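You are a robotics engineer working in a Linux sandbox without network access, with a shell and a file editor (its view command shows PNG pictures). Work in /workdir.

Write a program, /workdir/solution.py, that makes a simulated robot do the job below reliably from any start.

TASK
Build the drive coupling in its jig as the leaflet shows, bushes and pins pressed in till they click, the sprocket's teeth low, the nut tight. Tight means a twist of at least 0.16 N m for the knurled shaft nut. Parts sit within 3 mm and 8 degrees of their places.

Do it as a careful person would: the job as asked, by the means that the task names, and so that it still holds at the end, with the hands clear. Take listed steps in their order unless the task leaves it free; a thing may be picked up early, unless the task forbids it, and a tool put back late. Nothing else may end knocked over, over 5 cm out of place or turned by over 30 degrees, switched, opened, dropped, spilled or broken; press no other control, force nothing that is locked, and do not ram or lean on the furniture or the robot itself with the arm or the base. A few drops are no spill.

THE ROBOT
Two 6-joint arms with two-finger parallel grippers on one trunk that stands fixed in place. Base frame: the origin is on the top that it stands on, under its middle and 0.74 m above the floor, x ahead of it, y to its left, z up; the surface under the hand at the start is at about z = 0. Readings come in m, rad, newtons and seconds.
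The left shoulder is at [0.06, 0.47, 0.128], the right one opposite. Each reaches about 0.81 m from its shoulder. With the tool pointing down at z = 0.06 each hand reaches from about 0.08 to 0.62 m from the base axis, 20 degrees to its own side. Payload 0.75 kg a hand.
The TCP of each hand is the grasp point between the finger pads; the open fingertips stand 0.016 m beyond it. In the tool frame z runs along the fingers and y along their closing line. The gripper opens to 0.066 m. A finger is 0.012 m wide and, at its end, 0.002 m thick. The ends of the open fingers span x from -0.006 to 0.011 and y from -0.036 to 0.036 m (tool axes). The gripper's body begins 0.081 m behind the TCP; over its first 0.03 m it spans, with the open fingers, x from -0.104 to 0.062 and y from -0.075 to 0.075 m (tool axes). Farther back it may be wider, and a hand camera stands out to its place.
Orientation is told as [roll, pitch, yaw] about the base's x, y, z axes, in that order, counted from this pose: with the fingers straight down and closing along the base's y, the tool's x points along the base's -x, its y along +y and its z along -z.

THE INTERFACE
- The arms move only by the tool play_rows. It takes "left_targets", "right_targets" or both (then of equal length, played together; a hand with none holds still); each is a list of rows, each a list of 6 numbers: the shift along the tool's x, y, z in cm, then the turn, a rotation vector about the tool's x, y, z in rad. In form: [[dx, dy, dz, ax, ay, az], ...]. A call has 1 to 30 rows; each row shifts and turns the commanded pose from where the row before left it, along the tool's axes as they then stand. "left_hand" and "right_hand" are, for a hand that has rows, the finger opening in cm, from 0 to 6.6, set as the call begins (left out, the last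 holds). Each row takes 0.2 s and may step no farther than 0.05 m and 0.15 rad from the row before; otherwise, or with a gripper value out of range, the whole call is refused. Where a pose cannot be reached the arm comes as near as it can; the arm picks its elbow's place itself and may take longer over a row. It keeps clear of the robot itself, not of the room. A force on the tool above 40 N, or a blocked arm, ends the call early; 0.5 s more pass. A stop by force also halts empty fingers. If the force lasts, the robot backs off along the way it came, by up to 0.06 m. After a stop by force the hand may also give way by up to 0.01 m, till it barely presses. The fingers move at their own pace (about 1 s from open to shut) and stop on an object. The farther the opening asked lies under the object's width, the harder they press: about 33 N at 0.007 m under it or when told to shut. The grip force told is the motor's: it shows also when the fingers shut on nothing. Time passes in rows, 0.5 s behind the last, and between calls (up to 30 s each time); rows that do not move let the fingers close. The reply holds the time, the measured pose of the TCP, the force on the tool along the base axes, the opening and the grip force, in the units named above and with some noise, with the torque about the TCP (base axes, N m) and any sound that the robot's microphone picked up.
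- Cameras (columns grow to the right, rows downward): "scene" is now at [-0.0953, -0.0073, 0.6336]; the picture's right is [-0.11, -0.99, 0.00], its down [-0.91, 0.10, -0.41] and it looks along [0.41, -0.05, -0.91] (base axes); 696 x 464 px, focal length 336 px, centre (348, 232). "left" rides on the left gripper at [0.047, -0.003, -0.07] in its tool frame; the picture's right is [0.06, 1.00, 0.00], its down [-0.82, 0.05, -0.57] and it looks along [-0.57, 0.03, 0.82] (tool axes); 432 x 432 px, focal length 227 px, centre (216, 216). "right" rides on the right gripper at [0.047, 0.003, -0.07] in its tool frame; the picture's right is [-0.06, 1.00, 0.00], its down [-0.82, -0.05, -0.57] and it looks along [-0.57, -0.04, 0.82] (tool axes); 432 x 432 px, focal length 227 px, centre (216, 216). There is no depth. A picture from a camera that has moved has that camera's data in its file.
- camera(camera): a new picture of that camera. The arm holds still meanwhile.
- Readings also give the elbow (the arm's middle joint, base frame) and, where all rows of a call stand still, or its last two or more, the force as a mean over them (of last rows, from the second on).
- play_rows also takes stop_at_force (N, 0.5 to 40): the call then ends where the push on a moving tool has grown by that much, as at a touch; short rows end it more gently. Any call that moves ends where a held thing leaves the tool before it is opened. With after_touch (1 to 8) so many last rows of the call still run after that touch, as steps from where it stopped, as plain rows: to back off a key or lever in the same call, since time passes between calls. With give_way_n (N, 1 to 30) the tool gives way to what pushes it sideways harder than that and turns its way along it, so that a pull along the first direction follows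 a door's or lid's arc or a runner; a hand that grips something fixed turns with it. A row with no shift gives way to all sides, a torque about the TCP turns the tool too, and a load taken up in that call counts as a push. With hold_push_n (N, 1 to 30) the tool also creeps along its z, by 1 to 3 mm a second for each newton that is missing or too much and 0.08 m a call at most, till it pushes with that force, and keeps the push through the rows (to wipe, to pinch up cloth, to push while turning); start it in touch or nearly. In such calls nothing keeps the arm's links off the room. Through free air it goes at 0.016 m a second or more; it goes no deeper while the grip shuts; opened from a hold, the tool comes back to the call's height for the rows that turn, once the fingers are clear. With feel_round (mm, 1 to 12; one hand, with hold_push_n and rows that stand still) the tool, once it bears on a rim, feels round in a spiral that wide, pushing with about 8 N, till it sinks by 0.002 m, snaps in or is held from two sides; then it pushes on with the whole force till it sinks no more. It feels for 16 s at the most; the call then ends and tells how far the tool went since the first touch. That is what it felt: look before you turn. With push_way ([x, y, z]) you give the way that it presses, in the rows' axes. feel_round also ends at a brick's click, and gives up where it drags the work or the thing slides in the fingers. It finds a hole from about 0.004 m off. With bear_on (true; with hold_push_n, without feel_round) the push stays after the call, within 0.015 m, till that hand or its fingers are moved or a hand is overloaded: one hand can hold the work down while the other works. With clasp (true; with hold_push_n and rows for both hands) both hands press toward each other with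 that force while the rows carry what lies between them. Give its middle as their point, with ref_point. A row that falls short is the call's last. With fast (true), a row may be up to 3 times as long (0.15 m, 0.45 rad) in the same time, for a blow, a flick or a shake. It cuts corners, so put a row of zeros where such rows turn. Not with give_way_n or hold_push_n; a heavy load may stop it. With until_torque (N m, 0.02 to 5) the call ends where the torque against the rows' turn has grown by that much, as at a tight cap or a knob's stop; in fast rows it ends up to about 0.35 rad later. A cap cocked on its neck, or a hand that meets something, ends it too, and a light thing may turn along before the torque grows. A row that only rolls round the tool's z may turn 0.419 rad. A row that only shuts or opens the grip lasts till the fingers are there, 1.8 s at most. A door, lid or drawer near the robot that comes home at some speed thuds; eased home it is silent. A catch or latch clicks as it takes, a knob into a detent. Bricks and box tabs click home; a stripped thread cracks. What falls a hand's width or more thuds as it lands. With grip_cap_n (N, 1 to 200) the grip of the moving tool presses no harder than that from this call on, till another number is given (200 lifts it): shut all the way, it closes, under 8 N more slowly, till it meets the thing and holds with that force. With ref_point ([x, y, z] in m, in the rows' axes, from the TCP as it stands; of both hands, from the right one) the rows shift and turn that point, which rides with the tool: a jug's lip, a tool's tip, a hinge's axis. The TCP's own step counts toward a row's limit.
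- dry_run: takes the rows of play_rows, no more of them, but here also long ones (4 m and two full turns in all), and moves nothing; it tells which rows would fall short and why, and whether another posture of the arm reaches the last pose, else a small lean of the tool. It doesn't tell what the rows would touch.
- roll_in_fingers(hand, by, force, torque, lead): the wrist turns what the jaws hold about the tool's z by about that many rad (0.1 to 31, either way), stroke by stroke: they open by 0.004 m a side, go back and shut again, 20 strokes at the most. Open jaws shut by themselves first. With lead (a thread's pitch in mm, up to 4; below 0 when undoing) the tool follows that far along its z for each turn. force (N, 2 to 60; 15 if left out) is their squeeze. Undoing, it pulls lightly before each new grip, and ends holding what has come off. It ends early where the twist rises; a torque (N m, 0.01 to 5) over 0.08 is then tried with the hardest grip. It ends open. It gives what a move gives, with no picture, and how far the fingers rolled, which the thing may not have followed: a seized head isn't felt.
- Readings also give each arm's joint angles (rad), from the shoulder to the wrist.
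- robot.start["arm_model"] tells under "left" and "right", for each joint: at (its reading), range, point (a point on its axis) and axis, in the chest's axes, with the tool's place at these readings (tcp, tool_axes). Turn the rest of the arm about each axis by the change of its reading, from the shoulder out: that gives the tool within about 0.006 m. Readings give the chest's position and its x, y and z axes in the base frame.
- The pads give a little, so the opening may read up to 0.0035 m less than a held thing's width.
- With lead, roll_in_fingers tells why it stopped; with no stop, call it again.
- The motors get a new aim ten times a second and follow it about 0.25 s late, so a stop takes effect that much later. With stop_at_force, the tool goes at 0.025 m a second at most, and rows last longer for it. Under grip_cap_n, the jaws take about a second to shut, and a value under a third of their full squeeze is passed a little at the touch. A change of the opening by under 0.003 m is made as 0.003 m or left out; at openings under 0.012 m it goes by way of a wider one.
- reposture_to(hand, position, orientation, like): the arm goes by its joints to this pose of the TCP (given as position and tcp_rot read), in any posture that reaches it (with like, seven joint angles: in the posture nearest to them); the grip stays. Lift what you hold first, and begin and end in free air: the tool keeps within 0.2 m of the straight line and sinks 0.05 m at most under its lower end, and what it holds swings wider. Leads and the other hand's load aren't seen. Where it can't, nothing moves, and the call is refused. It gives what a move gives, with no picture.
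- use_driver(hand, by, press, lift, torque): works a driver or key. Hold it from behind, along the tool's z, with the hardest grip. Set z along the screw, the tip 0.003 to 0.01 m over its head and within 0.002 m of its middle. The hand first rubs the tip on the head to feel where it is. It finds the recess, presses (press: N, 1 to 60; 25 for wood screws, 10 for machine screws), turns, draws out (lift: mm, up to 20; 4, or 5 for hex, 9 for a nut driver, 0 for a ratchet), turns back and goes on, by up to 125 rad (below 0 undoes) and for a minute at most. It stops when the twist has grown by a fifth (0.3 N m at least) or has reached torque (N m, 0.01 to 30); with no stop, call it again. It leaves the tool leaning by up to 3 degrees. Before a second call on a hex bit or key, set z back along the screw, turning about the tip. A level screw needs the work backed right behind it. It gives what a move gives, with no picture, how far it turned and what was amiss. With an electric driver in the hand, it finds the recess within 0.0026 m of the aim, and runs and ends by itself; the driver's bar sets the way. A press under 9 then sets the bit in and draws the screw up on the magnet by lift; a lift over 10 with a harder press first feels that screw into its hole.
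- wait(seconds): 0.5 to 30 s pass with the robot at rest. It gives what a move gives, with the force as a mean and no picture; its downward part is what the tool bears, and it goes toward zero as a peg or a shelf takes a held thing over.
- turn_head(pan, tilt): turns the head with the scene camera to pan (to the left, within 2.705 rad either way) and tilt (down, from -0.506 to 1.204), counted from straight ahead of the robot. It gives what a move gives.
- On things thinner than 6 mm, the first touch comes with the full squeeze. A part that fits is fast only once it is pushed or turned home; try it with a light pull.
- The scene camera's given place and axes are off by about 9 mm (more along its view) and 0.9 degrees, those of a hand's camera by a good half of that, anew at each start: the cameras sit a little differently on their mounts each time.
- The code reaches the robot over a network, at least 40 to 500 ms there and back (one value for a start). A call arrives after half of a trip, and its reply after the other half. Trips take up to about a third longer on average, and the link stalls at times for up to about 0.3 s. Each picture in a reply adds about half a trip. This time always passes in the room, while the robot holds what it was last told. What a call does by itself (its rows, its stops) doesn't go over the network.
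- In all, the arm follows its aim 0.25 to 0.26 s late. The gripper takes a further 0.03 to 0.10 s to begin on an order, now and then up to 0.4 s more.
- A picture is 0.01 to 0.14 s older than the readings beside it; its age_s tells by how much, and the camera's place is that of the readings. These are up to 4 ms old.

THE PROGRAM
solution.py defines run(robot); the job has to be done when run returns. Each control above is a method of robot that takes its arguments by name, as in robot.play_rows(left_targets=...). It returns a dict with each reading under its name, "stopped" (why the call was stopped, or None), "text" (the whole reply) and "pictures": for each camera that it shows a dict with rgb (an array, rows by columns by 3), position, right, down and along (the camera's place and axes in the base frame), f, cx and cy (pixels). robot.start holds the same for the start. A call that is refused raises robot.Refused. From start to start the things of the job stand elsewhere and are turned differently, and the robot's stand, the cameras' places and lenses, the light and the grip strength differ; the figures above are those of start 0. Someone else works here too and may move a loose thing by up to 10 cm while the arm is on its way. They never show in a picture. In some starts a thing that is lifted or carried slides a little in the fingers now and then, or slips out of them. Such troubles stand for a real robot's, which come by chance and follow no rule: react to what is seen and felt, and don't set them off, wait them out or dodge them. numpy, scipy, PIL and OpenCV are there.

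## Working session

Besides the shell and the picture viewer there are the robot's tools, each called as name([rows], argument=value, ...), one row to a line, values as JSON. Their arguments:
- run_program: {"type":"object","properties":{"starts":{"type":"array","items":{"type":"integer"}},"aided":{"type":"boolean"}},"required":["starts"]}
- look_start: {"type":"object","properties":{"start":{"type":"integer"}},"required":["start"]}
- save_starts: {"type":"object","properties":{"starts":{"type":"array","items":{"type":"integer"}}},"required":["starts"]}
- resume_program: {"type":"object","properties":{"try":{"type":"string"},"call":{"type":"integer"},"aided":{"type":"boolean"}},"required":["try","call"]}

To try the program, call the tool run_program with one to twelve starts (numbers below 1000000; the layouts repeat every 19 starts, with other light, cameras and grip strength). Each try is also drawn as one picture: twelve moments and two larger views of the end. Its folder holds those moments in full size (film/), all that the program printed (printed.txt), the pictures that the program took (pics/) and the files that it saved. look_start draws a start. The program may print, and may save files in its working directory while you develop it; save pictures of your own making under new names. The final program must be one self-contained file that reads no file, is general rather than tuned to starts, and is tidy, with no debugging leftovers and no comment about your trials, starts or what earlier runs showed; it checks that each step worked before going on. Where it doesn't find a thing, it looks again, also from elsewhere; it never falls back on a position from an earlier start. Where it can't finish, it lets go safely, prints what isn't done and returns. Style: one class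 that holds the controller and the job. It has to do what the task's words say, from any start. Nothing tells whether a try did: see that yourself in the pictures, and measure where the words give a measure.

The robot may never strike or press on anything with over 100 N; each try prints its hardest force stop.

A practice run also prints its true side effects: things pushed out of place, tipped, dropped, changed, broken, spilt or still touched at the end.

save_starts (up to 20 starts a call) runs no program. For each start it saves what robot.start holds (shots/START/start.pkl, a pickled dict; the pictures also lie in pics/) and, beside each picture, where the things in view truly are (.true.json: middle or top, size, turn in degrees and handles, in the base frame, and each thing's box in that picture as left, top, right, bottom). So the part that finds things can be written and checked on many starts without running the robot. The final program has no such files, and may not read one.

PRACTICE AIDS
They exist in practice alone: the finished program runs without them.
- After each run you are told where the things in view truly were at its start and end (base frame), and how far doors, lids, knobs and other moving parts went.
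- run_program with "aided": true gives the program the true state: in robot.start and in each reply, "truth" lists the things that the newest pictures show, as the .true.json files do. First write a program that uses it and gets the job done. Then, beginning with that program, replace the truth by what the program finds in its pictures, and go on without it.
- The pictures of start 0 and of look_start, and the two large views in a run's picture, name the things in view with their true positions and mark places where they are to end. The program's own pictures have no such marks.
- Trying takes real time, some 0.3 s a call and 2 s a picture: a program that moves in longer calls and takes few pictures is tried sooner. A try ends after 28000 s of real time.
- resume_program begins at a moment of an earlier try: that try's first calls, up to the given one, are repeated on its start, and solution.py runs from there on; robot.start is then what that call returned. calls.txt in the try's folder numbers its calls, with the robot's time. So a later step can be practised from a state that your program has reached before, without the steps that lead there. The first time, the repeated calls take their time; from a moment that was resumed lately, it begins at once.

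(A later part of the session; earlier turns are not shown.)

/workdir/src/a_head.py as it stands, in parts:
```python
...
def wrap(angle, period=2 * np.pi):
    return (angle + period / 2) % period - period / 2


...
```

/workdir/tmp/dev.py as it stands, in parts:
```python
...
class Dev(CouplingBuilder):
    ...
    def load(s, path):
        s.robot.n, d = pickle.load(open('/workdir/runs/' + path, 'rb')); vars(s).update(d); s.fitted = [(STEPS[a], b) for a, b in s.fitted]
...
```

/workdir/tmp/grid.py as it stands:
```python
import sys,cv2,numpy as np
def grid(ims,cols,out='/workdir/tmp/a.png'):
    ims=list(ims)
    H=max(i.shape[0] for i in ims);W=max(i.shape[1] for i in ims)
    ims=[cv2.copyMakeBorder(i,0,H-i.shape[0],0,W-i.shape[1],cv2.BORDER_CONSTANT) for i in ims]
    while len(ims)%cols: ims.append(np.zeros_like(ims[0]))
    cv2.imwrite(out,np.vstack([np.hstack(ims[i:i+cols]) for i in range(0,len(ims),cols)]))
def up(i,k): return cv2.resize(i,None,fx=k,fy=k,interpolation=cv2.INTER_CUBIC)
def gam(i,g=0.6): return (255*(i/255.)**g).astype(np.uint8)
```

run_program(starts=[100,101,102,103,104,105,106,107,108,109,110,111], aided=true)

```text
start 100: the program ran to its end; ended at 2091 s after 1005 calls; force stops 0; side effects: none; picture: runs/034_start100/film.png
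truly, at the start (base frame, m): bronze thrust ring middle [0.104, 0.239, 0.005], turned -45.0 degrees; upper coupling hub middle [0.321, 0.255, 0.039], turned -55.0 degrees; ball bearing middle [0.436, 0.081, 0.006], turned -171.0 degrees; brass distance collar middle [0.413, -0.11, 0.007], turned -173.0 degrees; chain sprocket middle [0.166, -0.259, 0.008], turned -111.0 degrees; rubber bush middle [0.217, 0.028, 0.012], turned -60.0 degrees; drive pin middle [0.205, -0.147, 0.007], turned -34.0 degrees; rubber bush middle [0.23, 0.137, 0.012], turned 87.0 degrees; drive pin middle [0.238, -0.305, 0.007], turned -170.0 degrees; rubber bush middle [0.176, 0.356, 0.012], turned 163.0 degrees; drive pin middle [0.49, -0.321, 0.007], turned -79.0 degrees; rubber bush middle [0.119, 0.326, 0.012], turned -69.0 degrees; drive pin middle [0.274, -0.246, 0.007], turned -48.0 degrees; knurled shaft nut middle [0.438, -0.011, 0.008], turned 83.0 degrees; lower coupling hub middle [0.31, 0.0, 0.043], turned -90.0 degrees; pin block middle [0.39, -0.24, 0.015], turned -90.0 degrees
truly, at the end (base frame, m): upper coupling hub middle [0.31, 0.0, 0.106], turned -95.0 degrees; ball bearing middle [0.311, 0.0, 0.099], turned -54.0 degrees; chain sprocket middle [0.311, 0.0, 0.126], turned 111.0 degrees; drive pin middle [0.335, -0.029, 0.069], turned -61.0 degrees; drive pin middle [0.339, 0.025, 0.069], turned 46.0 degrees; drive pin middle [0.286, 0.029, 0.069], turned 172.0 degrees; drive pin middle [0.282, -0.025, 0.069], turned -166.0 degrees; knurled shaft nut middle [0.31, 0.0, 0.142], turned 116.0 degrees; pin block middle [0.39, -0.24, 0.015], turned -90.0 degrees; parts bin middle [0.59, 0.52, 0.063], turned -92.0 degrees; ear defenders middle [0.61, -0.5, 0.041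], turned -20.0 degrees

start 101: the program ran to its end; ended at 1693 s after 957 calls; force stops 0; side effects: none; picture: runs/034_start101/film.png
truly, at the start (base frame, m): bronze thrust ring middle [0.22, 0.055, 0.005], turned 173.0 degrees; upper coupling hub middle [0.09, 0.122, 0.039], turned -166.0 degrees; ball bearing middle [0.265, -0.014, 0.006], turned -142.0 degrees; brass distance collar middle [0.261, -0.154, 0.007], turned 161.0 degrees; chain sprocket middle [-0.061, -0.231, 0.008], turned 41.0 degrees; rubber bush middle [0.081, 0.25, 0.012], turned 79.0 degrees; drive pin middle [0.351, -0.403, 0.007], turned -108.0 degrees; rubber bush middle [-0.078, 0.271, 0.012], turned 107.0 degrees; drive pin middle [0.129, -0.251, 0.007], turned -168.0 degrees; rubber bush middle [0.051, -0.149, 0.012], turned 25.0 degrees; drive pin middle [-0.096, -0.092, 0.007], turned 159.0 degrees; rubber bush middle [0.191, 0.115, 0.012], turned -54.0 degrees; drive pin middle [0.314, -0.233, 0.007], turned 142.0 degrees; knurled shaft nut middle [0.149, -0.186, 0.008], turned 93.0 degrees; parts bin middle [0.44, 0.47, 0.063], turned -92.0 degrees; pin block middle [0.24, -0.29, 0.015], turned -90.0 degrees
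truly, at the end (base frame, m): upper coupling hub middle [0.16, -0.05, 0.106], turned 90.0 degrees; ball bearing middle [0.16, -0.05, 0.099], turned -122.0 degrees; brass distance collar middle [0.16, -0.05, 0.111], turned 101.0 degrees; chain sprocket middle [0.16, -0.05, 0.126], turned -6.0 degrees; drive pin middle [0.187, -0.023, 0.069], turned 55.0 degrees; drive pin middle [0.133, -0.023, 0.069], turned 60.0 degrees; drive pin middle [0.187, -0.077, 0.069], turned -94.0 degrees; drive pin middle [0.133, -0.076, 0.069], turned -161.0 degrees; knurled shaft nut middle [0.16, -0.05, 0.142], turned 130.0 degrees; parts bin middle [0.44, 0.47, 0.063], turned -92.0 degrees; ear defenders middle [0.46, -0.55, 0.041], turned -20.0 degrees; pin block middle [0.24, -0.29, 0.015], turned -90.0 degrees; penetrating oil can middle [0.5, 0.79, 0.081], turned -90.0 degrees

start 102: the program ran to its end; ended at 1740 s after 963 calls; force stops 0; side effects: none; picture: runs/034_start102/film.png
truly, at the start (base frame, m): bronze thrust ring middle [0.341, 0.33, 0.005], turned 133.0 degrees; upper coupling hub middle [0.522, 0.359, 0.039], turned 9.0 degrees; ball bearing middle [0.361, -0.08, 0.006], turned 4.0 degrees; brass distance collar middle [0.512, -0.115, 0.007], turned 83.0 degrees; chain sprocket middle [0.199, -0.261, 0.008], turned -139.0 degrees; rubber bush middle [0.238, 0.255, 0.012], turned 13.0 degrees; drive pin middle [0.278, -0.243, 0.007], turned -107.0 degrees; rubber bush middle [0.273, 0.168, 0.012], turned 15.0 degrees; drive pin middle [0.493, -0.05, 0.007], turned -120.0 degrees; rubber bush middle [0.18, 0.068, 0.012], turned 85.0 degrees; drive pin middle [0.343, -0.321, 0.007], turned -129.0 degrees; rubber bush middle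 [0.452, 0.166, 0.012], turned -59.0 degrees; drive pin middle [0.211, -0.089, 0.007], turned 154.0 degrees; knurled shaft nut middle [0.421, -0.338, 0.008], turned -76.0 degrees; lower coupling hub middle [0.36, 0.05, 0.043], turned -90.0 degrees; pin block middle [0.44, -0.19, 0.015], turned -90.0 degrees
truly, at the end (base frame, m): upper coupling hub middle [0.359, 0.05, 0.106], turned -95.0 degrees; ball bearing middle [0.359, 0.05, 0.099], turned -15.0 degrees; chain sprocket middle [0.359, 0.05, 0.126], turned -104.0 degrees; drive pin middle [0.331, 0.026, 0.069], turned -143.0 degrees; drive pin middle [0.388, 0.075, 0.069], turned 70.0 degrees; drive pin middle [0.384, 0.021, 0.069], turned -54.0 degrees; drive pin middle [0.335, 0.079, 0.069], turned -168.0 degrees; knurled shaft nut middle [0.359, 0.05, 0.142], turned 0.0 degrees; pin block middle [0.44, -0.19, 0.015], turned -90.0 degrees; ear defenders middle [0.66, -0.45, 0.041], turned -20.0 degrees; parts bin middle [0.64, 0.57, 0.063], turned -92.0 degrees

start 103: the program ran to its end; ended at 1796 s after 946 calls; force stops 0; side effects: none; picture: runs/034_start103/film.png
truly, at the start (base frame, m): bronze thrust ring middle [0.218, 0.228, 0.005], turned 87.0 degrees; upper coupling hub middle [0.109, 0.299, 0.039], turned 79.0 degrees; ball bearing middle [0.114, 0.009, 0.006], turned -3.0 degrees; brass distance collar middle [0.2, -0.155, 0.007], turned 29.0 degrees; chain sprocket middle [0.08, -0.214, 0.008], turned -53.0 degrees; rubber bush middle [0.184, 0.169, 0.012], turned 22.0 degrees; drive pin middle [0.412, -0.236, 0.007], turned -46.0 degrees; rubber bush middle [0.394, 0.231, 0.012], turned -126.0 degrees; drive pin middle [0.233, -0.344, 0.007],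 turned 67.0 degrees; rubber bush middle [0.364, 0.074, 0.012], turned -2.0 degrees; drive pin middle [0.22, -0.264, 0.007], turned -73.0 degrees; rubber bush middle [0.431, 0.348, 0.012], turned -81.0 degrees; drive pin middle [0.376, -0.04, 0.007], turned -88.0 degrees; knurled shaft nut middle [0.564, -0.202, 0.008], turned -33.0 degrees; lower coupling hub middle [0.26, 0.05, 0.043], turned -90.0 degrees; leaflet middle [0.564, 0.055, 0.133], turned -87.0 degrees
truly, at the end (base frame, m): upper coupling hub middle [0.26, 0.05, 0.106], turned 82.0 degrees; ball bearing middle [0.26, 0.05, 0.099], turned -26.0 degrees; chain sprocket middle [0.26, 0.05, 0.126], turned -112.0 degrees; drive pin middle [0.237, 0.081, 0.069], turned 129.0 degrees; drive pin middle [0.229, 0.027, 0.069], turned -169.0 degrees; drive pin middle [0.283, 0.02, 0.069], turned -63.0 degrees; drive pin middle [0.29, 0.073, 0.069], turned 32.0 degrees; knurled shaft nut middle [0.26, 0.05, 0.142], turned 161.0 degrees; ear defenders middle [0.56, -0.45, 0.041], turned -20.0 degrees; parts bin middle [0.54, 0.57, 0.063], turned -92.0 degrees; pin block middle [0.34, -0.19, 0.015], turned -90.0 degrees

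start 104: the program ran to its end; ended at 1952 s after 968 calls; force stops 0; side effects: none; picture: runs/034_start104/film.png
truly, at the start (base frame, m): bronze thrust ring middle [0.08, 0.121, 0.005], turned -155.0 degrees; upper coupling hub middle [0.23, 0.447, 0.039], turned 69.0 degrees; ball bearing middle [0.258, -0.123, 0.006], turned 174.0 degrees; brass distance collar middle [0.45, 0.062, 0.007], turned -69.0 degrees; chain sprocket middle [0.426, -0.399, 0.008], turned 8.0 degrees; rubber bush middle [0.526, 0.352, 0.012], turned 126.0 degrees; drive pin middle [0.3, -0.177, 0.007], turned 82.0 degrees; rubber bush middle [0.302, 0.227, 0.012], turned 109.0 degrees; drive pin middle [0.466, 0.0, 0.007], turned 14.0 degrees; rubber bush middle [0.262, 0.135, 0.012], turned 10.0 degrees; drive pin middle [0.36, -0.082, 0.007], turned 158.0 degrees; rubber bush middle [0.256, 0.319, 0.012], turned 140.0 degrees; drive pin middle [0.407, -0.062, 0.007], turned -57.0 degrees; knurled shaft nut middle [0.33, -0.293, 0.008], turned 89.0 degrees; lower coupling hub middle [0.36, 0.05, 0.043], turned -90.0 degrees; pin block middle [0.44, -0.19, 0.015], turned -90.0 degrees
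truly, at the end (base frame, m): upper coupling hub middle [0.36, 0.051, 0.106], turned 0.0 degrees; ball bearing middle [0.36, 0.051, 0.099], turned -172.0 degrees; chain sprocket middle [0.36, 0.051, 0.126], turned 97.0 degrees; drive pin middle [0.333, 0.078, 0.069], turned 170.0 degrees; drive pin middle [0.333, 0.024, 0.069], turned -161.0 degrees; drive pin middle [0.387, 0.024, 0.069], turned -52.0 degrees; drive pin middle [0.387, 0.078, 0.069], turned 51.0 degrees; knurled shaft nut middle [0.36, 0.051, 0.142], turned 158.0 degrees; pin block middle [0.44, -0.19, 0.015], turned -90.0 degrees; ear defenders middle [0.66, -0.45, 0.041], turned -20.0 degrees; parts bin middle [0.64, 0.57, 0.063], turned -92.0 degrees

start 105: the program ran to its end; ended at 1563 s after 946 calls; force stops 0; side effects: none; picture: runs/034_start105/film.png
truly, at the start (base frame, m): bronze thrust ring middle [0.26, 0.347, 0.005], turned 87.0 degrees; upper coupling hub middle [0.517, 0.374, 0.039], turned 120.0 degrees; ball bearing middle [0.493, 0.062, 0.006], turned -78.0 degrees; brass distance collar middle [0.533, -0.312, 0.007], turned 116.0 degrees; chain sprocket middle [0.159, -0.131, 0.008], turned 42.0 degrees; rubber bush middle [0.208, 0.161, 0.012], turned 55.0 degrees; drive pin middle [0.37, -0.358, 0.007], turned -112.0 degrees; rubber bush middle [0.398, 0.242, 0.012], turned 0.0 degrees; drive pin middle [0.256, -0.259, 0.007], turned 44.0 degrees; rubber bush middle [0.16, 0.248, 0.012], turned 118.0 degrees; drive pin middle [0.447, 0.044, 0.007], turned 28.0 degrees; rubber bush middle [0.386, 0.168, 0.012], turned -90.0 degrees; drive pin middle [0.244, -0.095, 0.007], turned -176.0 degrees; knurled shaft nut middle [0.304, -0.122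, 0.008], turned 103.0 degrees; lower coupling hub middle [0.36, 0.05, 0.043], turned -90.0 degrees; pin block middle [0.44, -0.19, 0.015], turned -90.0 degrees
truly, at the end (base frame, m): upper coupling hub middle [0.359, 0.05, 0.106], turned 88.0 degrees; ball bearing middle [0.359, 0.051, 0.099], turned -110.0 degrees; chain sprocket middle [0.359, 0.051, 0.126], turned 68.0 degrees; drive pin middle [0.331, 0.025, 0.069], turned -178.0 degrees; drive pin middle [0.385, 0.023, 0.069], turned -74.0 degrees; drive pin middle [0.333, 0.078, 0.069], turned 168.0 degrees; drive pin middle [0.387, 0.076, 0.069], turned 34.0 degrees; knurled shaft nut middle [0.359, 0.05, 0.142], turned 137.0 degrees; pin block middle [0.44, -0.19, 0.015], turned -90.0 degrees; ear defenders middle [0.66, -0.45, 0.041], turned -20.0 degrees; parts bin middle [0.64, 0.57, 0.063], turned -92.0 degrees

start 106: the program ran to its end; ended at 1551 s after 924 calls; force stops 0; side effects: none; picture: runs/034_start106/film.png
truly, at the start (base frame, m): bronze thrust ring middle [0.073, 0.256, 0.005], turned 113.0 degrees; upper coupling hub middle [0.244, 0.248, 0.039], turned -103.0 degrees; ball bearing middle [0.153, -0.145, 0.006], turned -26.0 degrees; brass distance collar middle [0.344, -0.029, 0.007], turned 97.0 degrees; chain sprocket middle [0.256, -0.419, 0.008], turned -102.0 degrees; rubber bush middle [0.242, 0.144, 0.012], turned -171.0 degrees; drive pin middle [0.366, -0.261, 0.007], turned -106.0 degrees; rubber bush middle [0.342, 0.367, 0.012], turned -171.0 degrees; drive pin middle [0.21, -0.321, 0.007], turned 172.0 degrees; rubber bush middle [0.291, 0.102, 0.012], turned -86.0 degrees; drive pin middle [0.094, -0.297, 0.007], turned -56.0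 degrees; rubber bush middle [0.131, 0.354, 0.012], turned 161.0 degrees; drive pin middle [0.069, -0.209, 0.007], turned -32.0 degrees; knurled shaft nut middle [0.336, -0.078, 0.008], turned 74.0 degrees; leaflet middle [0.503, 0.008, 0.133], turned -92.0 degrees; pin block middle [0.29, -0.24, 0.015], turned -90.0 degrees
truly, at the end (base frame, m): upper coupling hub middle [0.21, -0.001, 0.106], turned -93.0 degrees; ball bearing middle [0.21, -0.001, 0.099], turned -30.0 degrees; brass distance collar middle [0.21, -0.001, 0.111], turned 94.0 degrees; chain sprocket middle [0.21, -0.001, 0.126], turned -51.0 degrees; drive pin middle [0.182, -0.026, 0.069], turned -116.0 degrees; drive pin middle [0.239, 0.025, 0.069], turned -23.0 degrees; drive pin middle [0.185, 0.028, 0.069], turned 133.0 degrees; drive pin middle [0.235, -0.029, 0.069], turned -44.0 degrees; knurled shaft nut middle [0.21, -0.001, 0.142], turned 90.0 degrees; parts bin middle [0.49, 0.52, 0.063], turned -92.0 degrees; ear defenders middle [0.51, -0.5, 0.041], turned -20.0 degrees; pin block middle [0.29, -0.24, 0.015], turned -90.0 degrees

start 107: the program ran to its end; ended at 1489 s after 911 calls; force stops 0; side effects: none; picture: runs/034_start107/film.png
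truly, at the start (base frame, m): bronze thrust ring middle [0.054, 0.272, 0.005], turned -164.0 degrees; upper coupling hub middle [0.342, 0.465, 0.039], turned -53.0 degrees; ball bearing middle [0.459, 0.084, 0.006], turned 114.0 degrees; brass distance collar middle [0.495, -0.246, 0.007], turned 24.0 degrees; chain sprocket middle [0.486, -0.142, 0.008], turned 56.0 degrees; rubber bush middle [0.404, 0.131, 0.012], turned -113.0 degrees; drive pin middle [0.299, -0.113, 0.007], turned 82.0 degrees; rubber bush middle [0.12, 0.083, 0.012], turned -160.0 degrees; drive pin middle [0.42, 0.012, 0.007], turned -7.0 degrees; rubber bush middle [0.215, 0.112, 0.012], turned -99.0 degrees; drive pin middle [0.255, -0.035, 0.007], turned -137.0 degrees; rubber bush middle [0.27, 0.291, 0.012], turned 119.0 degrees; drive pin middle [0.145, -0.076, 0.007], turned 137.0 degrees; knurled shaft nut middle [0.15, -0.238, 0.008], turned 47.0 degrees; pin block middle [0.39, -0.14, 0.015], turned -90.0 degrees; lower coupling hub middle [0.31, 0.1, 0.043], turned -90.0 degrees
truly, at the end (base frame, m): upper coupling hub middle [0.31, 0.101, 0.106], turned -92.0 degrees; ball bearing middle [0.31, 0.101, 0.099], turned -157.0 degrees; chain sprocket middle [0.31, 0.101, 0.126], turned 152.0 degrees; drive pin middle [0.284, 0.128, 0.069], turned -178.0 degrees; drive pin middle [0.336, 0.073, 0.069], turned -73.0 degrees; drive pin middle [0.282, 0.075, 0.069], turned -140.0 degrees; knurled shaft nut middle [0.31, 0.101, 0.142], turned 84.0 degrees; ear defenders middle [0.61, -0.4, 0.041], turned -20.0 degrees; parts bin middle [0.59, 0.62, 0.063], turned -92.0 degrees; pin block middle [0.39, -0.14, 0.015], turned -90.0 degrees; lower coupling hub middle [0.31, 0.101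, 0.043], turned -91.0 degrees

start 108: the program ran to its end; ended at 1708 s after 922 calls; force stops 0; side effects: none; picture: runs/034_start108/film.png
truly, at the start (base frame, m): bronze thrust ring middle [0.095, 0.175, 0.005], turned -49.0 degrees; upper coupling hub middle [0.332, 0.201, 0.039], turned -11.0 degrees; ball bearing middle [0.171, -0.05, 0.006], turned -124.0 degrees; brass distance collar middle [0.396, 0.094, 0.007], turned 88.0 degrees; chain sprocket middle [0.276, -0.384, 0.008], turned -97.0 degrees; rubber bush middle [0.179, 0.394, 0.012], turned 81.0 degrees; drive pin middle [0.27, -0.077, 0.007], turned -43.0 degrees; rubber bush middle [0.211, 0.217, 0.012], turned 139.0 degrees; drive pin middle [0.36, 0.042, 0.007], turned -96.0 degrees; rubber bush middle [0.158, 0.249, 0.012], turned 176.0 degrees; drive pin middle [0.417, -0.193, 0.007], turned -56.0 degrees; rubber bush middle [0.028, 0.148, 0.012], turned 138.0 degrees; drive pin middle [0.395, -0.352, 0.007], turned 78.0 degrees; knurled shaft nut middle [0.255, -0.279, 0.008], turned 37.0 degrees; lower coupling hub middle [0.26, 0.05, 0.043], turned -90.0 degrees; pin block middle [0.34, -0.19, 0.015], turned -90.0 degrees
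truly, at the end (base frame, m): upper coupling hub middle [0.26, 0.05, 0.106], turned -3.0 degrees; ball bearing middle [0.26, 0.05, 0.099], turned -111.0 degrees; chain sprocket middle [0.26, 0.05, 0.126], turned -21.0 degrees; drive pin middle [0.285, 0.022, 0.069], turned -37.0 degrees; drive pin middle [0.234, 0.078, 0.069], turned 159.0 degrees; drive pin middle [0.232, 0.025, 0.069], turned -151.0 degrees; knurled shaft nut middle [0.26, 0.05, 0.142], turned 102.0 degrees; ear defenders middle [0.56, -0.45, 0.041], turned -20.0 degrees; parts bin middle [0.54, 0.57, 0.063], turned -92.0 degrees; pin block middle [0.34, -0.19, 0.015], turned -90.0 degrees

start 109: the program ran to its end; ended at 1711 s after 980 calls; force stops 0; side effects: none; picture: runs/034_start109/film.png
truly, at the start (base frame, m): bronze thrust ring middle [0.148, 0.203, 0.005], turned -1.0 degrees; upper coupling hub middle [0.389, 0.228, 0.039], turned 175.0 degrees; ball bearing middle [0.451, 0.066, 0.006], turned -9.0 degrees; brass distance collar middle [0.447, -0.142, 0.007], turned 98.0 degrees; chain sprocket middle [0.115, -0.209, 0.008], turned -137.0 degrees; rubber bush middle [0.268, 0.108, 0.012], turned -166.0 degrees; drive pin middle [0.29, -0.199, 0.007], turned 22.0 degrees; rubber bush middle [0.322, 0.108, 0.012], turned -115.0 degrees; drive pin middle [0.252, -0.302, 0.007], turned -170.0 degrees; rubber bush middle [0.4, 0.11, 0.012], turned 158.0 degrees; drive pin middle [0.447, -0.092, 0.007], turned -80.0 degrees; rubber bush middle [0.258, 0.157, 0.012], turned 22.0 degrees; drive pin middle [0.352, -0.084, 0.011], turned -89.0 degrees; knurled shaft nut middle [0.186, 0.124, 0.008], turned -157.0 degrees; lower coupling hub middle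 [0.31, 0.0, 0.043], turned -90.0 degrees; pin block middle [0.39, -0.24, 0.015], turned -90.0 degrees
truly, at the end (base frame, m): upper coupling hub middle [0.31, 0.001, 0.106], turned 179.0 degrees; ball bearing middle [0.31, 0.0, 0.099], turned -11.0 degrees; chain sprocket middle [0.31, 0.001, 0.126], turned 63.0 degrees; drive pin middle [0.336, -0.027, 0.069], turned -59.0 degrees; drive pin middle [0.283, -0.026, 0.069], turned -161.0 degrees; drive pin middle [0.337, 0.027, 0.069], turned 34.0 degrees; drive pin middle [0.284, 0.028, 0.069], turned 137.0 degrees; knurled shaft nut middle [0.31, 0.001, 0.142], turned -152.0 degrees; pin block middle [0.39, -0.24, 0.015], turned -90.0 degrees; parts bin middle [0.59, 0.52, 0.063], turned -92.0 degrees; ear defenders middle [0.61, -0.5, 0.041], turned -20.0 degrees

start 110: the program ran to its end; ended at 1854 s after 904 calls; force stops 0; side effects: none; picture: runs/034_start110/film.png
truly, at the start (base frame, m): bronze thrust ring middle [0.37, 0.192, 0.005], turned -91.0 degrees; upper coupling hub middle [0.219, 0.335, 0.039], turned -84.0 degrees; ball bearing middle [0.199, -0.05, 0.006], turned 161.0 degrees; brass distance collar middle [0.316, -0.216, 0.007], turned 93.0 degrees; chain sprocket middle [0.247, -0.182, 0.008], turned 104.0 degrees; rubber bush middle [0.347, 0.117, 0.012], turned 170.0 degrees; drive pin middle [0.147, -0.172, 0.007], turned 155.0 degrees; rubber bush middle [0.144, 0.09, 0.012], turned -153.0 degrees; drive pin middle [0.132, -0.265, 0.007], turned 64.0 degrees; rubber bush middle [0.417, -0.03, 0.012], turned 174.0 degrees; drive pin middle [0.443, -0.096, 0.007], turned 69.0 degrees; rubber bush middle [0.296, 0.24, 0.012], turned -74.0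 degrees; drive pin middle [0.271, -0.116, 0.007], turned -62.0 degrees; knurled shaft nut middle [0.362, -0.384, 0.008], turned 62.0 degrees; pin block middle [0.39, -0.24, 0.015], turned -90.0 degrees; lower coupling hub middle [0.31, 0.0, 0.043], turned -90.0 degrees
truly, at the end (base frame, m): upper coupling hub middle [0.31, 0.0, 0.106], turned -92.0 degrees; ball bearing middle [0.31, 0.0, 0.099], turned 111.0 degrees; chain sprocket middle [0.31, 0.0, 0.126], turned -138.0 degrees; drive pin middle [0.284, 0.028, 0.069], turned 176.0 degrees; drive pin middle [0.282, -0.026, 0.069], turned -138.0 degrees; drive pin middle [0.338, 0.026, 0.069], turned 32.0 degrees; drive pin middle [0.336, -0.028, 0.069], turned -73.0 degrees; knurled shaft nut middle [0.31, 0.0, 0.142], turned 22.0 degrees; pin block middle [0.39, -0.24, 0.015], turned -90.0 degrees; ear defenders middle [0.61, -0.5, 0.041], turned -20.0 degrees; parts bin middle [0.59, 0.52, 0.063], turned -92.0 degrees

start 111: the program ran to its end; ended at 1643 s after 919 calls; force stops 0; side effects: none; picture: runs/034_start111/film.png
truly, at the start (base frame, m): bronze thrust ring middle [0.157, 0.204, 0.005], turned -70.0 degrees; upper coupling hub middle [0.39, 0.391, 0.039], turned 60.0 degrees; ball bearing middle [-0.005, -0.11, 0.006], turned -115.0 degrees; brass distance collar middle [0.253, -0.058, 0.007], turned -114.0 degrees; chain sprocket middle [0.446, -0.202, 0.008], turned 3.0 degrees; rubber bush middle [0.365, 0.163, 0.012], turned 141.0 degrees; drive pin middle [0.284, 0.249, 0.007], turned 92.0 degrees; rubber bush middle [0.018, 0.211, 0.012], turned 168.0 degrees; drive pin middle [0.089, -0.187, 0.007], turned -71.0 degrees; rubber bush middle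 [0.316, 0.108, 0.012], turned 117.0 degrees; drive pin middle [0.346, 0.029, 0.007], turned -87.0 degrees; rubber bush middle [0.171, 0.402, 0.012], turned 80.0 degrees; drive pin middle [0.124, -0.08, 0.007], turned 39.0 degrees; knurled shaft nut middle [0.101, 0.062, 0.008], turned -68.0 degrees; ear defenders middle [0.51, -0.45, 0.041], turned -20.0 degrees; leaflet middle [0.498, 0.086, 0.133], turned -89.0 degrees
truly, at the end (base frame, m): upper coupling hub middle [0.21, 0.05, 0.106], turned -3.0 degrees; ball bearing middle [0.211, 0.05, 0.099], turned 2.0 degrees; chain sprocket middle [0.211, 0.05, 0.126], turned 70.0 degrees; drive pin middle [0.182, 0.025, 0.069], turned -148.0 degrees; drive pin middle [0.236, 0.022, 0.069], turned -39.0 degrees; drive pin middle [0.185, 0.078, 0.069], turned 158.0 degrees; drive pin middle [0.239, 0.075, 0.069], turned 52.0 degrees; knurled shaft nut middle [0.21, 0.05, 0.142], turned 161.0 degrees; ear defenders middle [0.51, -0.45, 0.041], turned -20.0 degrees; parts bin middle [0.49, 0.57, 0.063], turned -92.0 degrees; pin block middle [0.29, -0.19, 0.015], turned -90.0 degrees
```

```bash
cd /workdir; python3 tmp/sum.py 034_start 150 | grep -v "out of reach" | uniq -c; for d in runs/034_*; do echo $d $(grep -h "NUT" $d/out.txt | tail -1 | cut -c1-150) $(tail -1 $d/out.txt); done
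```

```text
      1 ===== 034_start100
      1 ## pin right cost 3.1 lean 36 [0.24 -0.33] ov 0.73 cpu 4.6
      1   held 511 q 0.64 [0.1 -0.5 11.1 0 6. 0.6]
      1   sink 529 4 (0.8 0.5 23.3 F6) (0.6 1.2 23.2 F10) (0.5 1.3 23.2 F6) (0.1 1.9 22.9 F7) w 0.0155 lean 0.8
      1   sink 549 4 (-0.0 -1.3 23.2 F3) (1.1 1.8 23.0 F6) (1.7 2.3 22.8 F11) (1.7 2.3 22.8 F8) w 0.0155 lean 1.0
      1   sink 569 4 (0.5 0.3 23.6 F2) (0.7 0.7 23.6 F7) (0.6 0.7 23.7 F3) (0.1 1.7 23.4 F4) w 0.0155 lean 0.6
      1   Setback: the pin does not go in.
      1   PUT BACK 571
      1 ## collar right cost 1.3 lean 0 [0.42 -0.11] ov 0.91 cpu 0.2
      1   held 706 q 0.74 [0.4 0 1.7 0.1 4.2 0 ]
      1 ## nut left cost 1.3 lean 0 [0.16 -0.02] ov 0.96 cpu 0.1
      1   NUT n 74 base 0.15 [0 -0.02 -0.01 0 0.07 0.18 0.2 0.23] tip 7.6 Fz 12.3 hub yaw -2
      1   The coupling is built and its nut is tight.
      1   last == 14 call 1001
      1 ===== 034_start101
      1 ## ring left cost 1.5 lean 0 [0.22 0.05] ov 0.97 cpu 0.5
      1   sink 75 4 (-0.0 -0.2 6.0 F0) (0.1 -0.4 5.7 F6) (0.3 -0.3 5.1 F7) (0.4 -0.4 5.0 F14) w 0.0428 lean 0.5
      1 ## pin right cost 0.8 lean 0 [0.12 -0.28] ov 0.75 ('put', ([0.
      1   held 428 q 0.65 [-3. -0.6 6.5 0.1 -1. -0.1]
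      1 ## pin right cost 1.1 lean 17 [0.29 -0.25] ov 0.83 ('put', ([0
      1   Setback: the pin has to be taken another way.
      1 ## pin right cost 1.5 lean 33 [-0.12 -0.11] ov 0.74 ('put', ([
      1   HOME 590 True 7 (-0.6 0.2 7.4 F1,-2,2) (0.5 0.1 3.9 F1,-3,2) (-0.1 0.7 2.8 F2,-3,1) (-0.4 0.8 2.7 F2,-6,10) (-0.5 1.0 2.8 F2,-8,14) (-0.3 0.7 2.8 F-1,
      1   held 593 q 0.43 [2.1 0.5 -2.8 0 3.1 0.9]
      1 ## bearing right cost 1.7 lean 0 [0.27 -0.02] ov 0.90 cpu 0.3
      1   held 678 q 0.82 [-0.4 0 -0.3 0.1 -4.5 -0.1]
      1 ## nut right cost 1.3 lean 0 [0.15 -0.19] ov 0.94 cpu 0.1
      1   NUT n 72 base 0.16 [-0.01 0.03 0.01 0.04 0.03 0.07 0.2 0.23] tip 9.2 Fz 15.5 hub yaw 1
      1   The coupling is built and its nut is tight.
      1   last == 14 call 953
      1 ===== 034_start102
      1 ## upper hub left cost 0.0 lean 0 [0.54 0.37] ov 0.95 cpu 0.2
      1   measure 285 q 0.92 [-15.1 -6.4 0.3 9.4]
      1 ## collar right cost 1.2 lean 15 [0.52 -0.12] ov 0.84 cpu 5.6
      1   Setback: the collar has to be taken another way.
      1 ## nut left cost 1.3 lean 0 [0.2 -0.02] ov 0.92 cpu 0.1
      1   NUT n 75 base 0.15 [0.02 0.03 0.06 -0.02 0.08 0.2 0.2 0.27] tip 5.9 Fz 14.2 hub yaw 1
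      1   The coupling is built and its nut is tight.
      1   last == 14 call 959
      1 ===== 034_start103
      1 ## pin right cost 1.2 lean 0 [0.36 -0.06] ov 0.92 ('put', ([0.
      1   held 429 q 0.57 [-2.4 0.1 6.7 -0.1 -1.3 -0.7]
      1 ## pin left cost 0.8 lean 30 [0.12 -0.17] ov 0.72 cpu 0.3
      1   Setback: no pin is in reach.
      1   SEARCH pin 495 535 [([0.44, -0.23])]
      1 ## nut left cost 1.3 lean 0 [0.12 -0.06] ov 0.97 cpu 0.1
      1   NUT n 75 base 0.15 [0 0 0.04 0.12 0.12 0.18 0.22 0.26] tip 4.9 Fz 13.3 hub yaw -1
      1   The coupling is built and its nut is tight.
      1   last == 14 call 942
      1 ===== 034_start104
      1 ## bush left cost 0.0 lean 0 [0.26 0.14] ov 0.79 cpu 1.1
      1   measure 86 FAIL [0.26 0.14]
      1   Setback: the bush is not where it was.
      1 ## collar left cost 2.7 lean 0 [0.46 0.06] ov 0.85 cpu 0.2
      1   measure 642 q 0.94 [-14.2 -1.6 -1.5 0 ]
      1   Setback: the collar has to be taken another way.
      1 ## nut left cost 1.3 lean 0 [0.2 -0.02] ov 0.91 cpu 0.1
      1   NUT n 75 base 0.15 [0 0.03 0.01 0.06 0.09 0.08 0.16 0.24] tip 5.7 Fz 15.8 hub yaw 0
      1   The coupling is built and its nut is tight.
      1   last == 14 call 964
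      1 ===== 034_start105
      1 ## pin left cost 0.9 lean 22 [0.23 -0.12] ov 0.70 cpu 0.2
      1   SEARCH pin 498 503 [([0.44, 0.06])]
      1 ## pin right cost 2.0 lean 36 [0.44 0.06] ov 0.89 cpu 0.1
      1   Setback: the pin has to be taken another way.
      1 ## pin right cost 6.0 lean 36 [0.44 0.06] ov 0.89 cpu 4.6
      1   Setback: the pin has to be taken another way.
      1 ## collar right cost 0.9 lean 15 [0.53 -0.32] ov 0.83 cpu 5.8
      1   Setback: the collar cannot be brought to its place as it is held.
      1   PUT BACK 647
      1 ## nut left cost 1.3 lean 0 [0.2 -0.02] ov 0.90 cpu 0.1
      1   NUT n 75 base 0.13 [-0.02 0 -0.03 0.05 0.07 0.16 0.2 0.27] tip 6.5 Fz 10.6 hub yaw 1
      1   The coupling is built and its nut is tight.
      1   last == 14 call 942
      1 ===== 034_start106
      1 ## bush left cost 0.0 lean 0 [0.24 0.15] ov 0.85 cpu 1.5
      1   measure 80 FAIL [0.24 0.14]
      1   Setback: the bush is not where it was.
      1 ## pin right cost 1.2 lean 30 [0.21 -0.31] ov 0.90 cpu 0.5
      1   Setback: the pin has to be taken another way.
      1 ## pin right cost 4.1 lean 22 [0.35 -0.27] ov 0.97 cpu 12.6
      1   measure 404 q 0.80 [-15.5 3.7 0 -0.4]
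      1   HOME 420 True 13 (0.8 0.2 1.2 F-4,-2,5) (0.9 0.2 1.1 F-6,-4,7) (1.0 0.3 1.0 F-4,-4,10) (0.9 0.2 1.0 F-6,-5,11) (0.9 0.2 1.0 F-5,-4,13) (0.9 0.2 1.0 F4
      1 ## pin right cost 1.0 lean 0 [0.2 -0.3] ov 0.90 ('put', ([0.1 
      1   held 481 q 0.63 [0.5 0.3 -3.5 0 3.5 1.4]
      1 ## nut right cost 1.3 lean 0 [0.34 -0.08] ov 0.88 cpu 0.1
      1   NUT n 75 base 0.15 [0 -0.03 0 0.07 0.13 0.14 0.22 0.25] tip 5.3 Fz 9.7 hub yaw 0
      1   inspect 920 q 0.85 rise 2.3 [0.3 -0.6 1.9 0.7 0.7 0 ]
      1   The coupling is built and its nut is tight.
      1   last == 14 call 920
      1 ===== 034_start107
      1 ## ring left cost 1.5 lean 0 [0.05 0.27] ov 0.97 cpu 0.3
      1   measure 44 FAIL [0.05 0.27]
      1   Setback: the ring is not where it was.
      1 ## nut left cost 1.3 lean 0 [0.16 -0.02] ov 0.93 cpu 0.1
      1   NUT n 73 base 0.15 [-0.01 -0.01 -0.01 0.02 0.05 0.13 0.19 0.26] tip 6.6 Fz 15.1 hub yaw 1
      1   The coupling is built and its nut is tight.
      1   last == 14 call 907
      1 ===== 034_start108
      1 ## pin right cost 1.0 lean 0 [0.4 -0.21] ov 0.78 ('put', ([0.0
      1   Setback: the pin has to be taken another way.
      1 ## pin right cost 1.2 lean 0 [0.26 -0.1 ] ov 0.73 ('put', ([0.
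      1   Setback: the pin has to be taken another way.
      1 ## pin right cost 0.6 lean 8 [0.41 -0.21] ov 0.78 ('put', ([0.
      1   held 461 q 0.54 [0.9 0.6 -4.9 0 4.9 0.4]
      1 ## pin right cost 0.8 lean 15 [0.26 -0.1 ] ov 0.73 ('put', ([0
      1   held 537 q 0.58 [-1.4 -0.1 3.9 0 -3.4 0.5]
      1 ## nut left cost 1.3 lean 0 [0.12 -0.06] ov 0.91 cpu 0.1
      1   NUT n 73 base 0.15 [0 0.02 0.03 -0.02 0.05 0.13 0.18 0.28] tip 6.8 Fz 12.7 hub yaw -1
      1   The coupling is built and its nut is tight.
      1   last == 14 call 918
      1 ===== 034_start109
      1 ## bush left cost 0.0 lean 0 [0.4 0.11] ov 0.73 cpu 0.3
      1   measure 242 FAIL [0.4 0.11]
      1   Setback: the bush is not where it was.
      1 ## bush left cost 2.3 lean 0 [0.47 0.11] ov 0.75 cpu 0.4
      1   Setback: the bush has to be taken another way.
      1 ## pin right cost 1.1 lean 30 [0.35 -0.06] ov 0.89 cpu 0.4
      1   Setback: the pin has to be taken another way.
      1 ## pin right cost 1.0 lean 0 [0.47 -0.1 ] ov 0.75 ('put', ([0.
      1   held 486 q 0.51 [0.4 0.6 -3.7 0 5. 0.9]
      1 ## pin right cost 1.1 lean 13 [0.35 -0.06] ov 0.89 ('put', ([0
      1   held 564 q 0.80 [-2.8 0.2 6.3 -0.1 -1.2 -0.5]
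      1 ## bearing left cost 2.0 lean 0 [0.45 0.07] ov 0.93 cpu 0.3
      1   SEARCH collar 672 708 [([0.45, -0.14])]
      1 ## nut left cost 1.3 lean 0 [0.19 0.12] ov 0.94 cpu 0.1
      1   NUT n 75 base 0.12 [0.03 0.05 0 0.07 0.05 0.12 0.2 0.23] tip 5.0 Fz 9.7 hub yaw 2
      1   The coupling is built and its nut is tight.
      1   last == 14 call 976
      1 ===== 034_start110
      1 ## bush right cost 0.6 lean 0 [0.42 -0.03] ov 0.90 cpu 0.3
      1   held 264 q 0.48 [-2.8 0 4.1 0.2 -0.2 0.9]
      1 ## upper hub left cost 0.0 lean 0 [0.23 0.34] ov 0.96 cpu 0.2
      1   measure 303 q 0.93 [-15.8 -4.9 0.9 6.9]
      1 ## pin right cost 1.1 lean 0 [0.43 -0.07] ov 0.80 ('put', ([0.
      1   Setback: the pin has to be taken another way.
      1 ## nut right cost 1.3 lean 0 [0.36 -0.37] ov 0.85 cpu 0.1
      1   measure 719 q 0.81 [14.7 -5.2 1.1 0 ]
      1   NUT n 73 base 0.14 [0.01 0.01 -0.02 -0.03 0.06 0.15 0.22 0.27] tip 7.6 Fz 16.0 hub yaw 1
      1   The coupling is built and its nut is tight.
      1   last == 14 call 900
      1 ===== 034_start111
      1 ## pin left cost 1.0 lean 30 [0.32 0.16] ov 0.92 cpu 0.1
      1   inspect 596 q 0.94 rise 7.3 [0.1 0 6.9 -0.3 -1.5 0 ]
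      1 ## nut left cost 4.5 lean 0 [0.11 0.06] ov 0.95 cpu 0.1
      1   Setback: the nut has to be taken another way.
      1 ## nut left cost 2.2 lean 0 [0.1 0.06] ov 0.95 cpu 0.1
      1   NUT n 74 base 0.12 [0 0.01 0 -0.01 0.1 0.17 0.18 0.27] tip 7.0 Fz 14.5 hub yaw -2
      1   The coupling is built and its nut is tight.
      1   last == 14 call 915
runs/034_start100 NUT n 74 base 0.15 [ 0. -0.02 -0.01 0. 0.07 0.18 0.2 0.23] tip 7.6 Fz 12.3 hub yaw -2 The coupling is built and its nut is tight.
runs/034_start101 NUT n 72 base 0.16 [-0.01 0.03 0.01 0.04 0.03 0.07 0.2 0.23] tip 9.2 Fz 15.5 hub yaw 1 The coupling is built and its nut is tight.
runs/034_start102 NUT n 75 base 0.15 [ 0.02 0.03 0.06 -0.02 0.08 0.2 0.2 0.27] tip 5.9 Fz 14.2 hub yaw 1 The coupling is built and its nut is tight.
runs/034_start103 NUT n 75 base 0.15 [0. 0. 0.04 0.12 0.12 0.18 0.22 0.26] tip 4.9 Fz 13.3 hub yaw -1 The coupling is built and its nut is tight.
runs/034_start104 NUT n 75 base 0.15 [0. 0.03 0.01 0.06 0.09 0.08 0.16 0.24] tip 5.7 Fz 15.8 hub yaw 0 The coupling is built and its nut is tight.
runs/034_start105 NUT n 75 base 0.13 [-0.02 0. -0.03 0.05 0.07 0.16 0.2 0.27] tip 6.5 Fz 10.6 hub yaw 1 The coupling is built and its nut is tight.
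runs/034_start106 NUT n 75 base 0.15 [ 0. -0.03 0. 0.07 0.13 0.14 0.22 0.25] tip 5.3 Fz 9.7 hub yaw 0 The coupling is built and its nut is tight.
runs/034_start107 NUT n 73 base 0.15 [-0.01 -0.01 -0.01 0.02 0.05 0.13 0.19 0.26] tip 6.6 Fz 15.1 hub yaw 1 The coupling is built and its nut is tight.
runs/034_start108 NUT n 73 base 0.15 [ 0. 0.02 0.03 -0.02 0.05 0.13 0.18 0.28] tip 6.8 Fz 12.7 hub yaw -1 The coupling is built and its nut is tight.
runs/034_start109 NUT n 75 base 0.12 [0.03 0.05 0. 0.07 0.05 0.12 0.2 0.23] tip 5.0 Fz 9.7 hub yaw 2 The coupling is built and its nut is tight.
runs/034_start110 NUT n 73 base 0.14 [ 0.01 0.01 -0.02 -0.03 0.06 0.15 0.22 0.27] tip 7.6 Fz 16.0 hub yaw 1 The coupling is built and its nut is tight.
runs/034_start111 NUT n 74 base 0.12 [ 0. 0.01 0. -0.01 0.1 0.17 0.18 0.27] tip 7.0 Fz 14.5 hub yaw -2 The coupling is built and its nut is tight.
```

```bash
cd /workdir && cat runs/034_start103/nut.txt | tail -8; grep -n "hub " runs/034_start103/out.txt | awk '{print $3,$5,$NF}' | tr '\n' ';'; cat > tmp/hy.py <<'EOF'
exec(open('/workdir/tmp/ld.py').read())
for run in sorted(glob.glob('runs/%s*'%sys.argv[1])):
    out=[];last=None
    for f in sorted(glob.glob(run+'/v/*.pkl')):
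        d=pickle.load(open(f,'rb'))
        y=[round(wrap(t['yaw'],90)) for t in d['truth'] if t['name']=='lower coupling hub'] or [round(wrap(t['yaw'],90)) for t in d['truth'] if t['name']=='upper coupling hub' and t['centre'][2]>.1 and t['centre'][2]<.108 and len(d['fitted'])>5]
        if y and y[0]!=last: out.append('%s@%s:%d'%(d['tag'][:5],f[-8:-4].lstrip('0'),y[0]));last=y[0]
    print(run[5:],' '.join(out))
EOF
echo; python3 tmp/hy.py 034; python3 tmp/hy.py 032
```

```text
G9.7 0.15/9.1/1 0.13/8.5/3 0.16/8.3/1
G8.2 0.16/7.8/1 0.13/7.4/1 0.17/6.8/0
G8.2 0.11/7.8/0 0.11/7.4/0 0.17/6.9/5
G7.8 0.12/7.5/-0 0.12/7.1/-0 0.15/6.6/3
G8.4 0.16/7.8/0 0.13/7.2/1 0.15/7.1/2
G8.2 0.17/8.1/13 0.15/8.0/13 0.13/8.0/18 0.13/7.9/18 0.15/7.9/17 0.15/7.8/18 0.16/7.8/19 0.16/7.7/18 0.12/7.9/13 0.11/7.8/13 0.17/7.8/12 0.11/7.7/17 0.13/7.7/17 0.12/7.6/17 0.16/7.6/15 0.14/7.5/16 0.14/7.5/12 0.18/7.4/12 0.14/7.3/11 0.12/7.0/16 0.17/6.9/17 0.11/6.9/12 0.15/6.9/12 0.15/6.8/17 0.14/6.8/15 0.12/6.7/16 0.13/6.7/15 0.13/6.6/15 0.14/6.5/18 0.15/6.4/16 0.17/6.6/15 0.16/6.6/16 0.14/6.5/16 0.15/6.5/16 0.19/6.4/16 0.11/6.4/13 0.15/6.3/17 0.15/6.3/17 0.14/6.2/16 0.15/6.3/12 0.15/6.2/17 0.14/5.9/16 0.13/5.9/15 0.14/5.9/14 0.14/5.8/12 0.16/5.8/12
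G8.0 0.15/7.9/14 0.16/8.0/13 0.12/8.0/13 0.12/7.9/17 0.13/7.9/15 0.15/7.8/16 0.15/7.7/12 0.19/7.6/16 0.27/7.1/10 0.26/6.8/11 0.32/6.0/11 0.37/5.5/14 0.40/4.9/13
56 0.95 ];71 0.95 0.1];90 0.84 -0.2];110 0.81 0.1];141 0.84 0.2];158 0.83 -0.4];191 0.78 -0.1];208 0.81 -0.1];240 0.78 ];261 0.77 -0.7];hub cost 0.2;325 0.89 -0.2];345 0.87 -0.1];379 0.90 0.4];399 0.87 0.6];457 0.85 -1.5];482 0.83 -0.2];577 0.86 0.2];600 0.80 0.4];628 0.86 0.5];651 0.87 -0.1];669 0.81 ];689 0.80 0.8];707 0.78 -0.1];728 0.79 -0.2];771 0.81 ];n base -1;942 0.84 -7.6];
034_start100 @12:0 bush@222:-1 bush@277:-2 nut@1001:-3
034_start101 @12:0 bush@114:-1 bush@164:-2 bush@216:-1 upper@296:-2 upper@328:-1 pin@396:-2 pin@476:0 pin@564:-1 pin@647:0
034_start102 @12:0 pin@415:1 nut@959:-4
034_start103 @12:0 bush@261:-1 pin@363:-2 pin@375:-1 pin@399:-2 pin@600:-1 nut@942:-7
034_start104 @12:0 pin@371:1 sproc@693:0 sproc@714:1 nut@964:0
034_start105 @12:0 bush@218:1 pin@362:2 pin@526:1 nut@942:-1
034_start106 @12:0 pin@395:-1 pin@425:0 pin@451:-1 pin@608:0 nut@920:-2
034_start107 @12:0 bush@222:1 pin@362:0 pin@416:1 pin@531:-1
034_start108 @12:0 bush@158:-1 bush@211:0 pin@310:-1 pin@327:0 pin@508:-1 nut@918:-2
034_start109 @12:0 bush@169:1 bush@222:2 nut@976:0
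034_start110 @12:0 pin@435:1 nut@900:0
034_start111 @11:0 pin@437:-1 nut@915:-2
032_start76 @12:0 bush@172:-1
032_start80 @12:0 bush@192:1 nut@993:-2
032_start82 @12:0 pin@395:-1 pin@675:0
032_start83 @12:0 bush@165:1 bush@270:0 upper@290:1 pin@571:0 nut@948:-6
032_start85 @12:0 pin@359:1 nut@960:-3
032_start86 @12:0 pin@378:1 nut@952:-4
032_start87 @12:0 pin@438:1 nut@915:-1
032_start90 @12:0 bush@174:2 pin@522:1 pin@645:2 colla@724:1 colla@729:2 nut@1004:1
032_start92 @12:0 bush@236:2 pin@535:1 nut@928:-1
032_start93 @12:0 pin@559:1 nut@1004:0
032_start96 @12:0 bush@166:-1 bush@185:0
032_start98 @12:0 nut@936:-4
```

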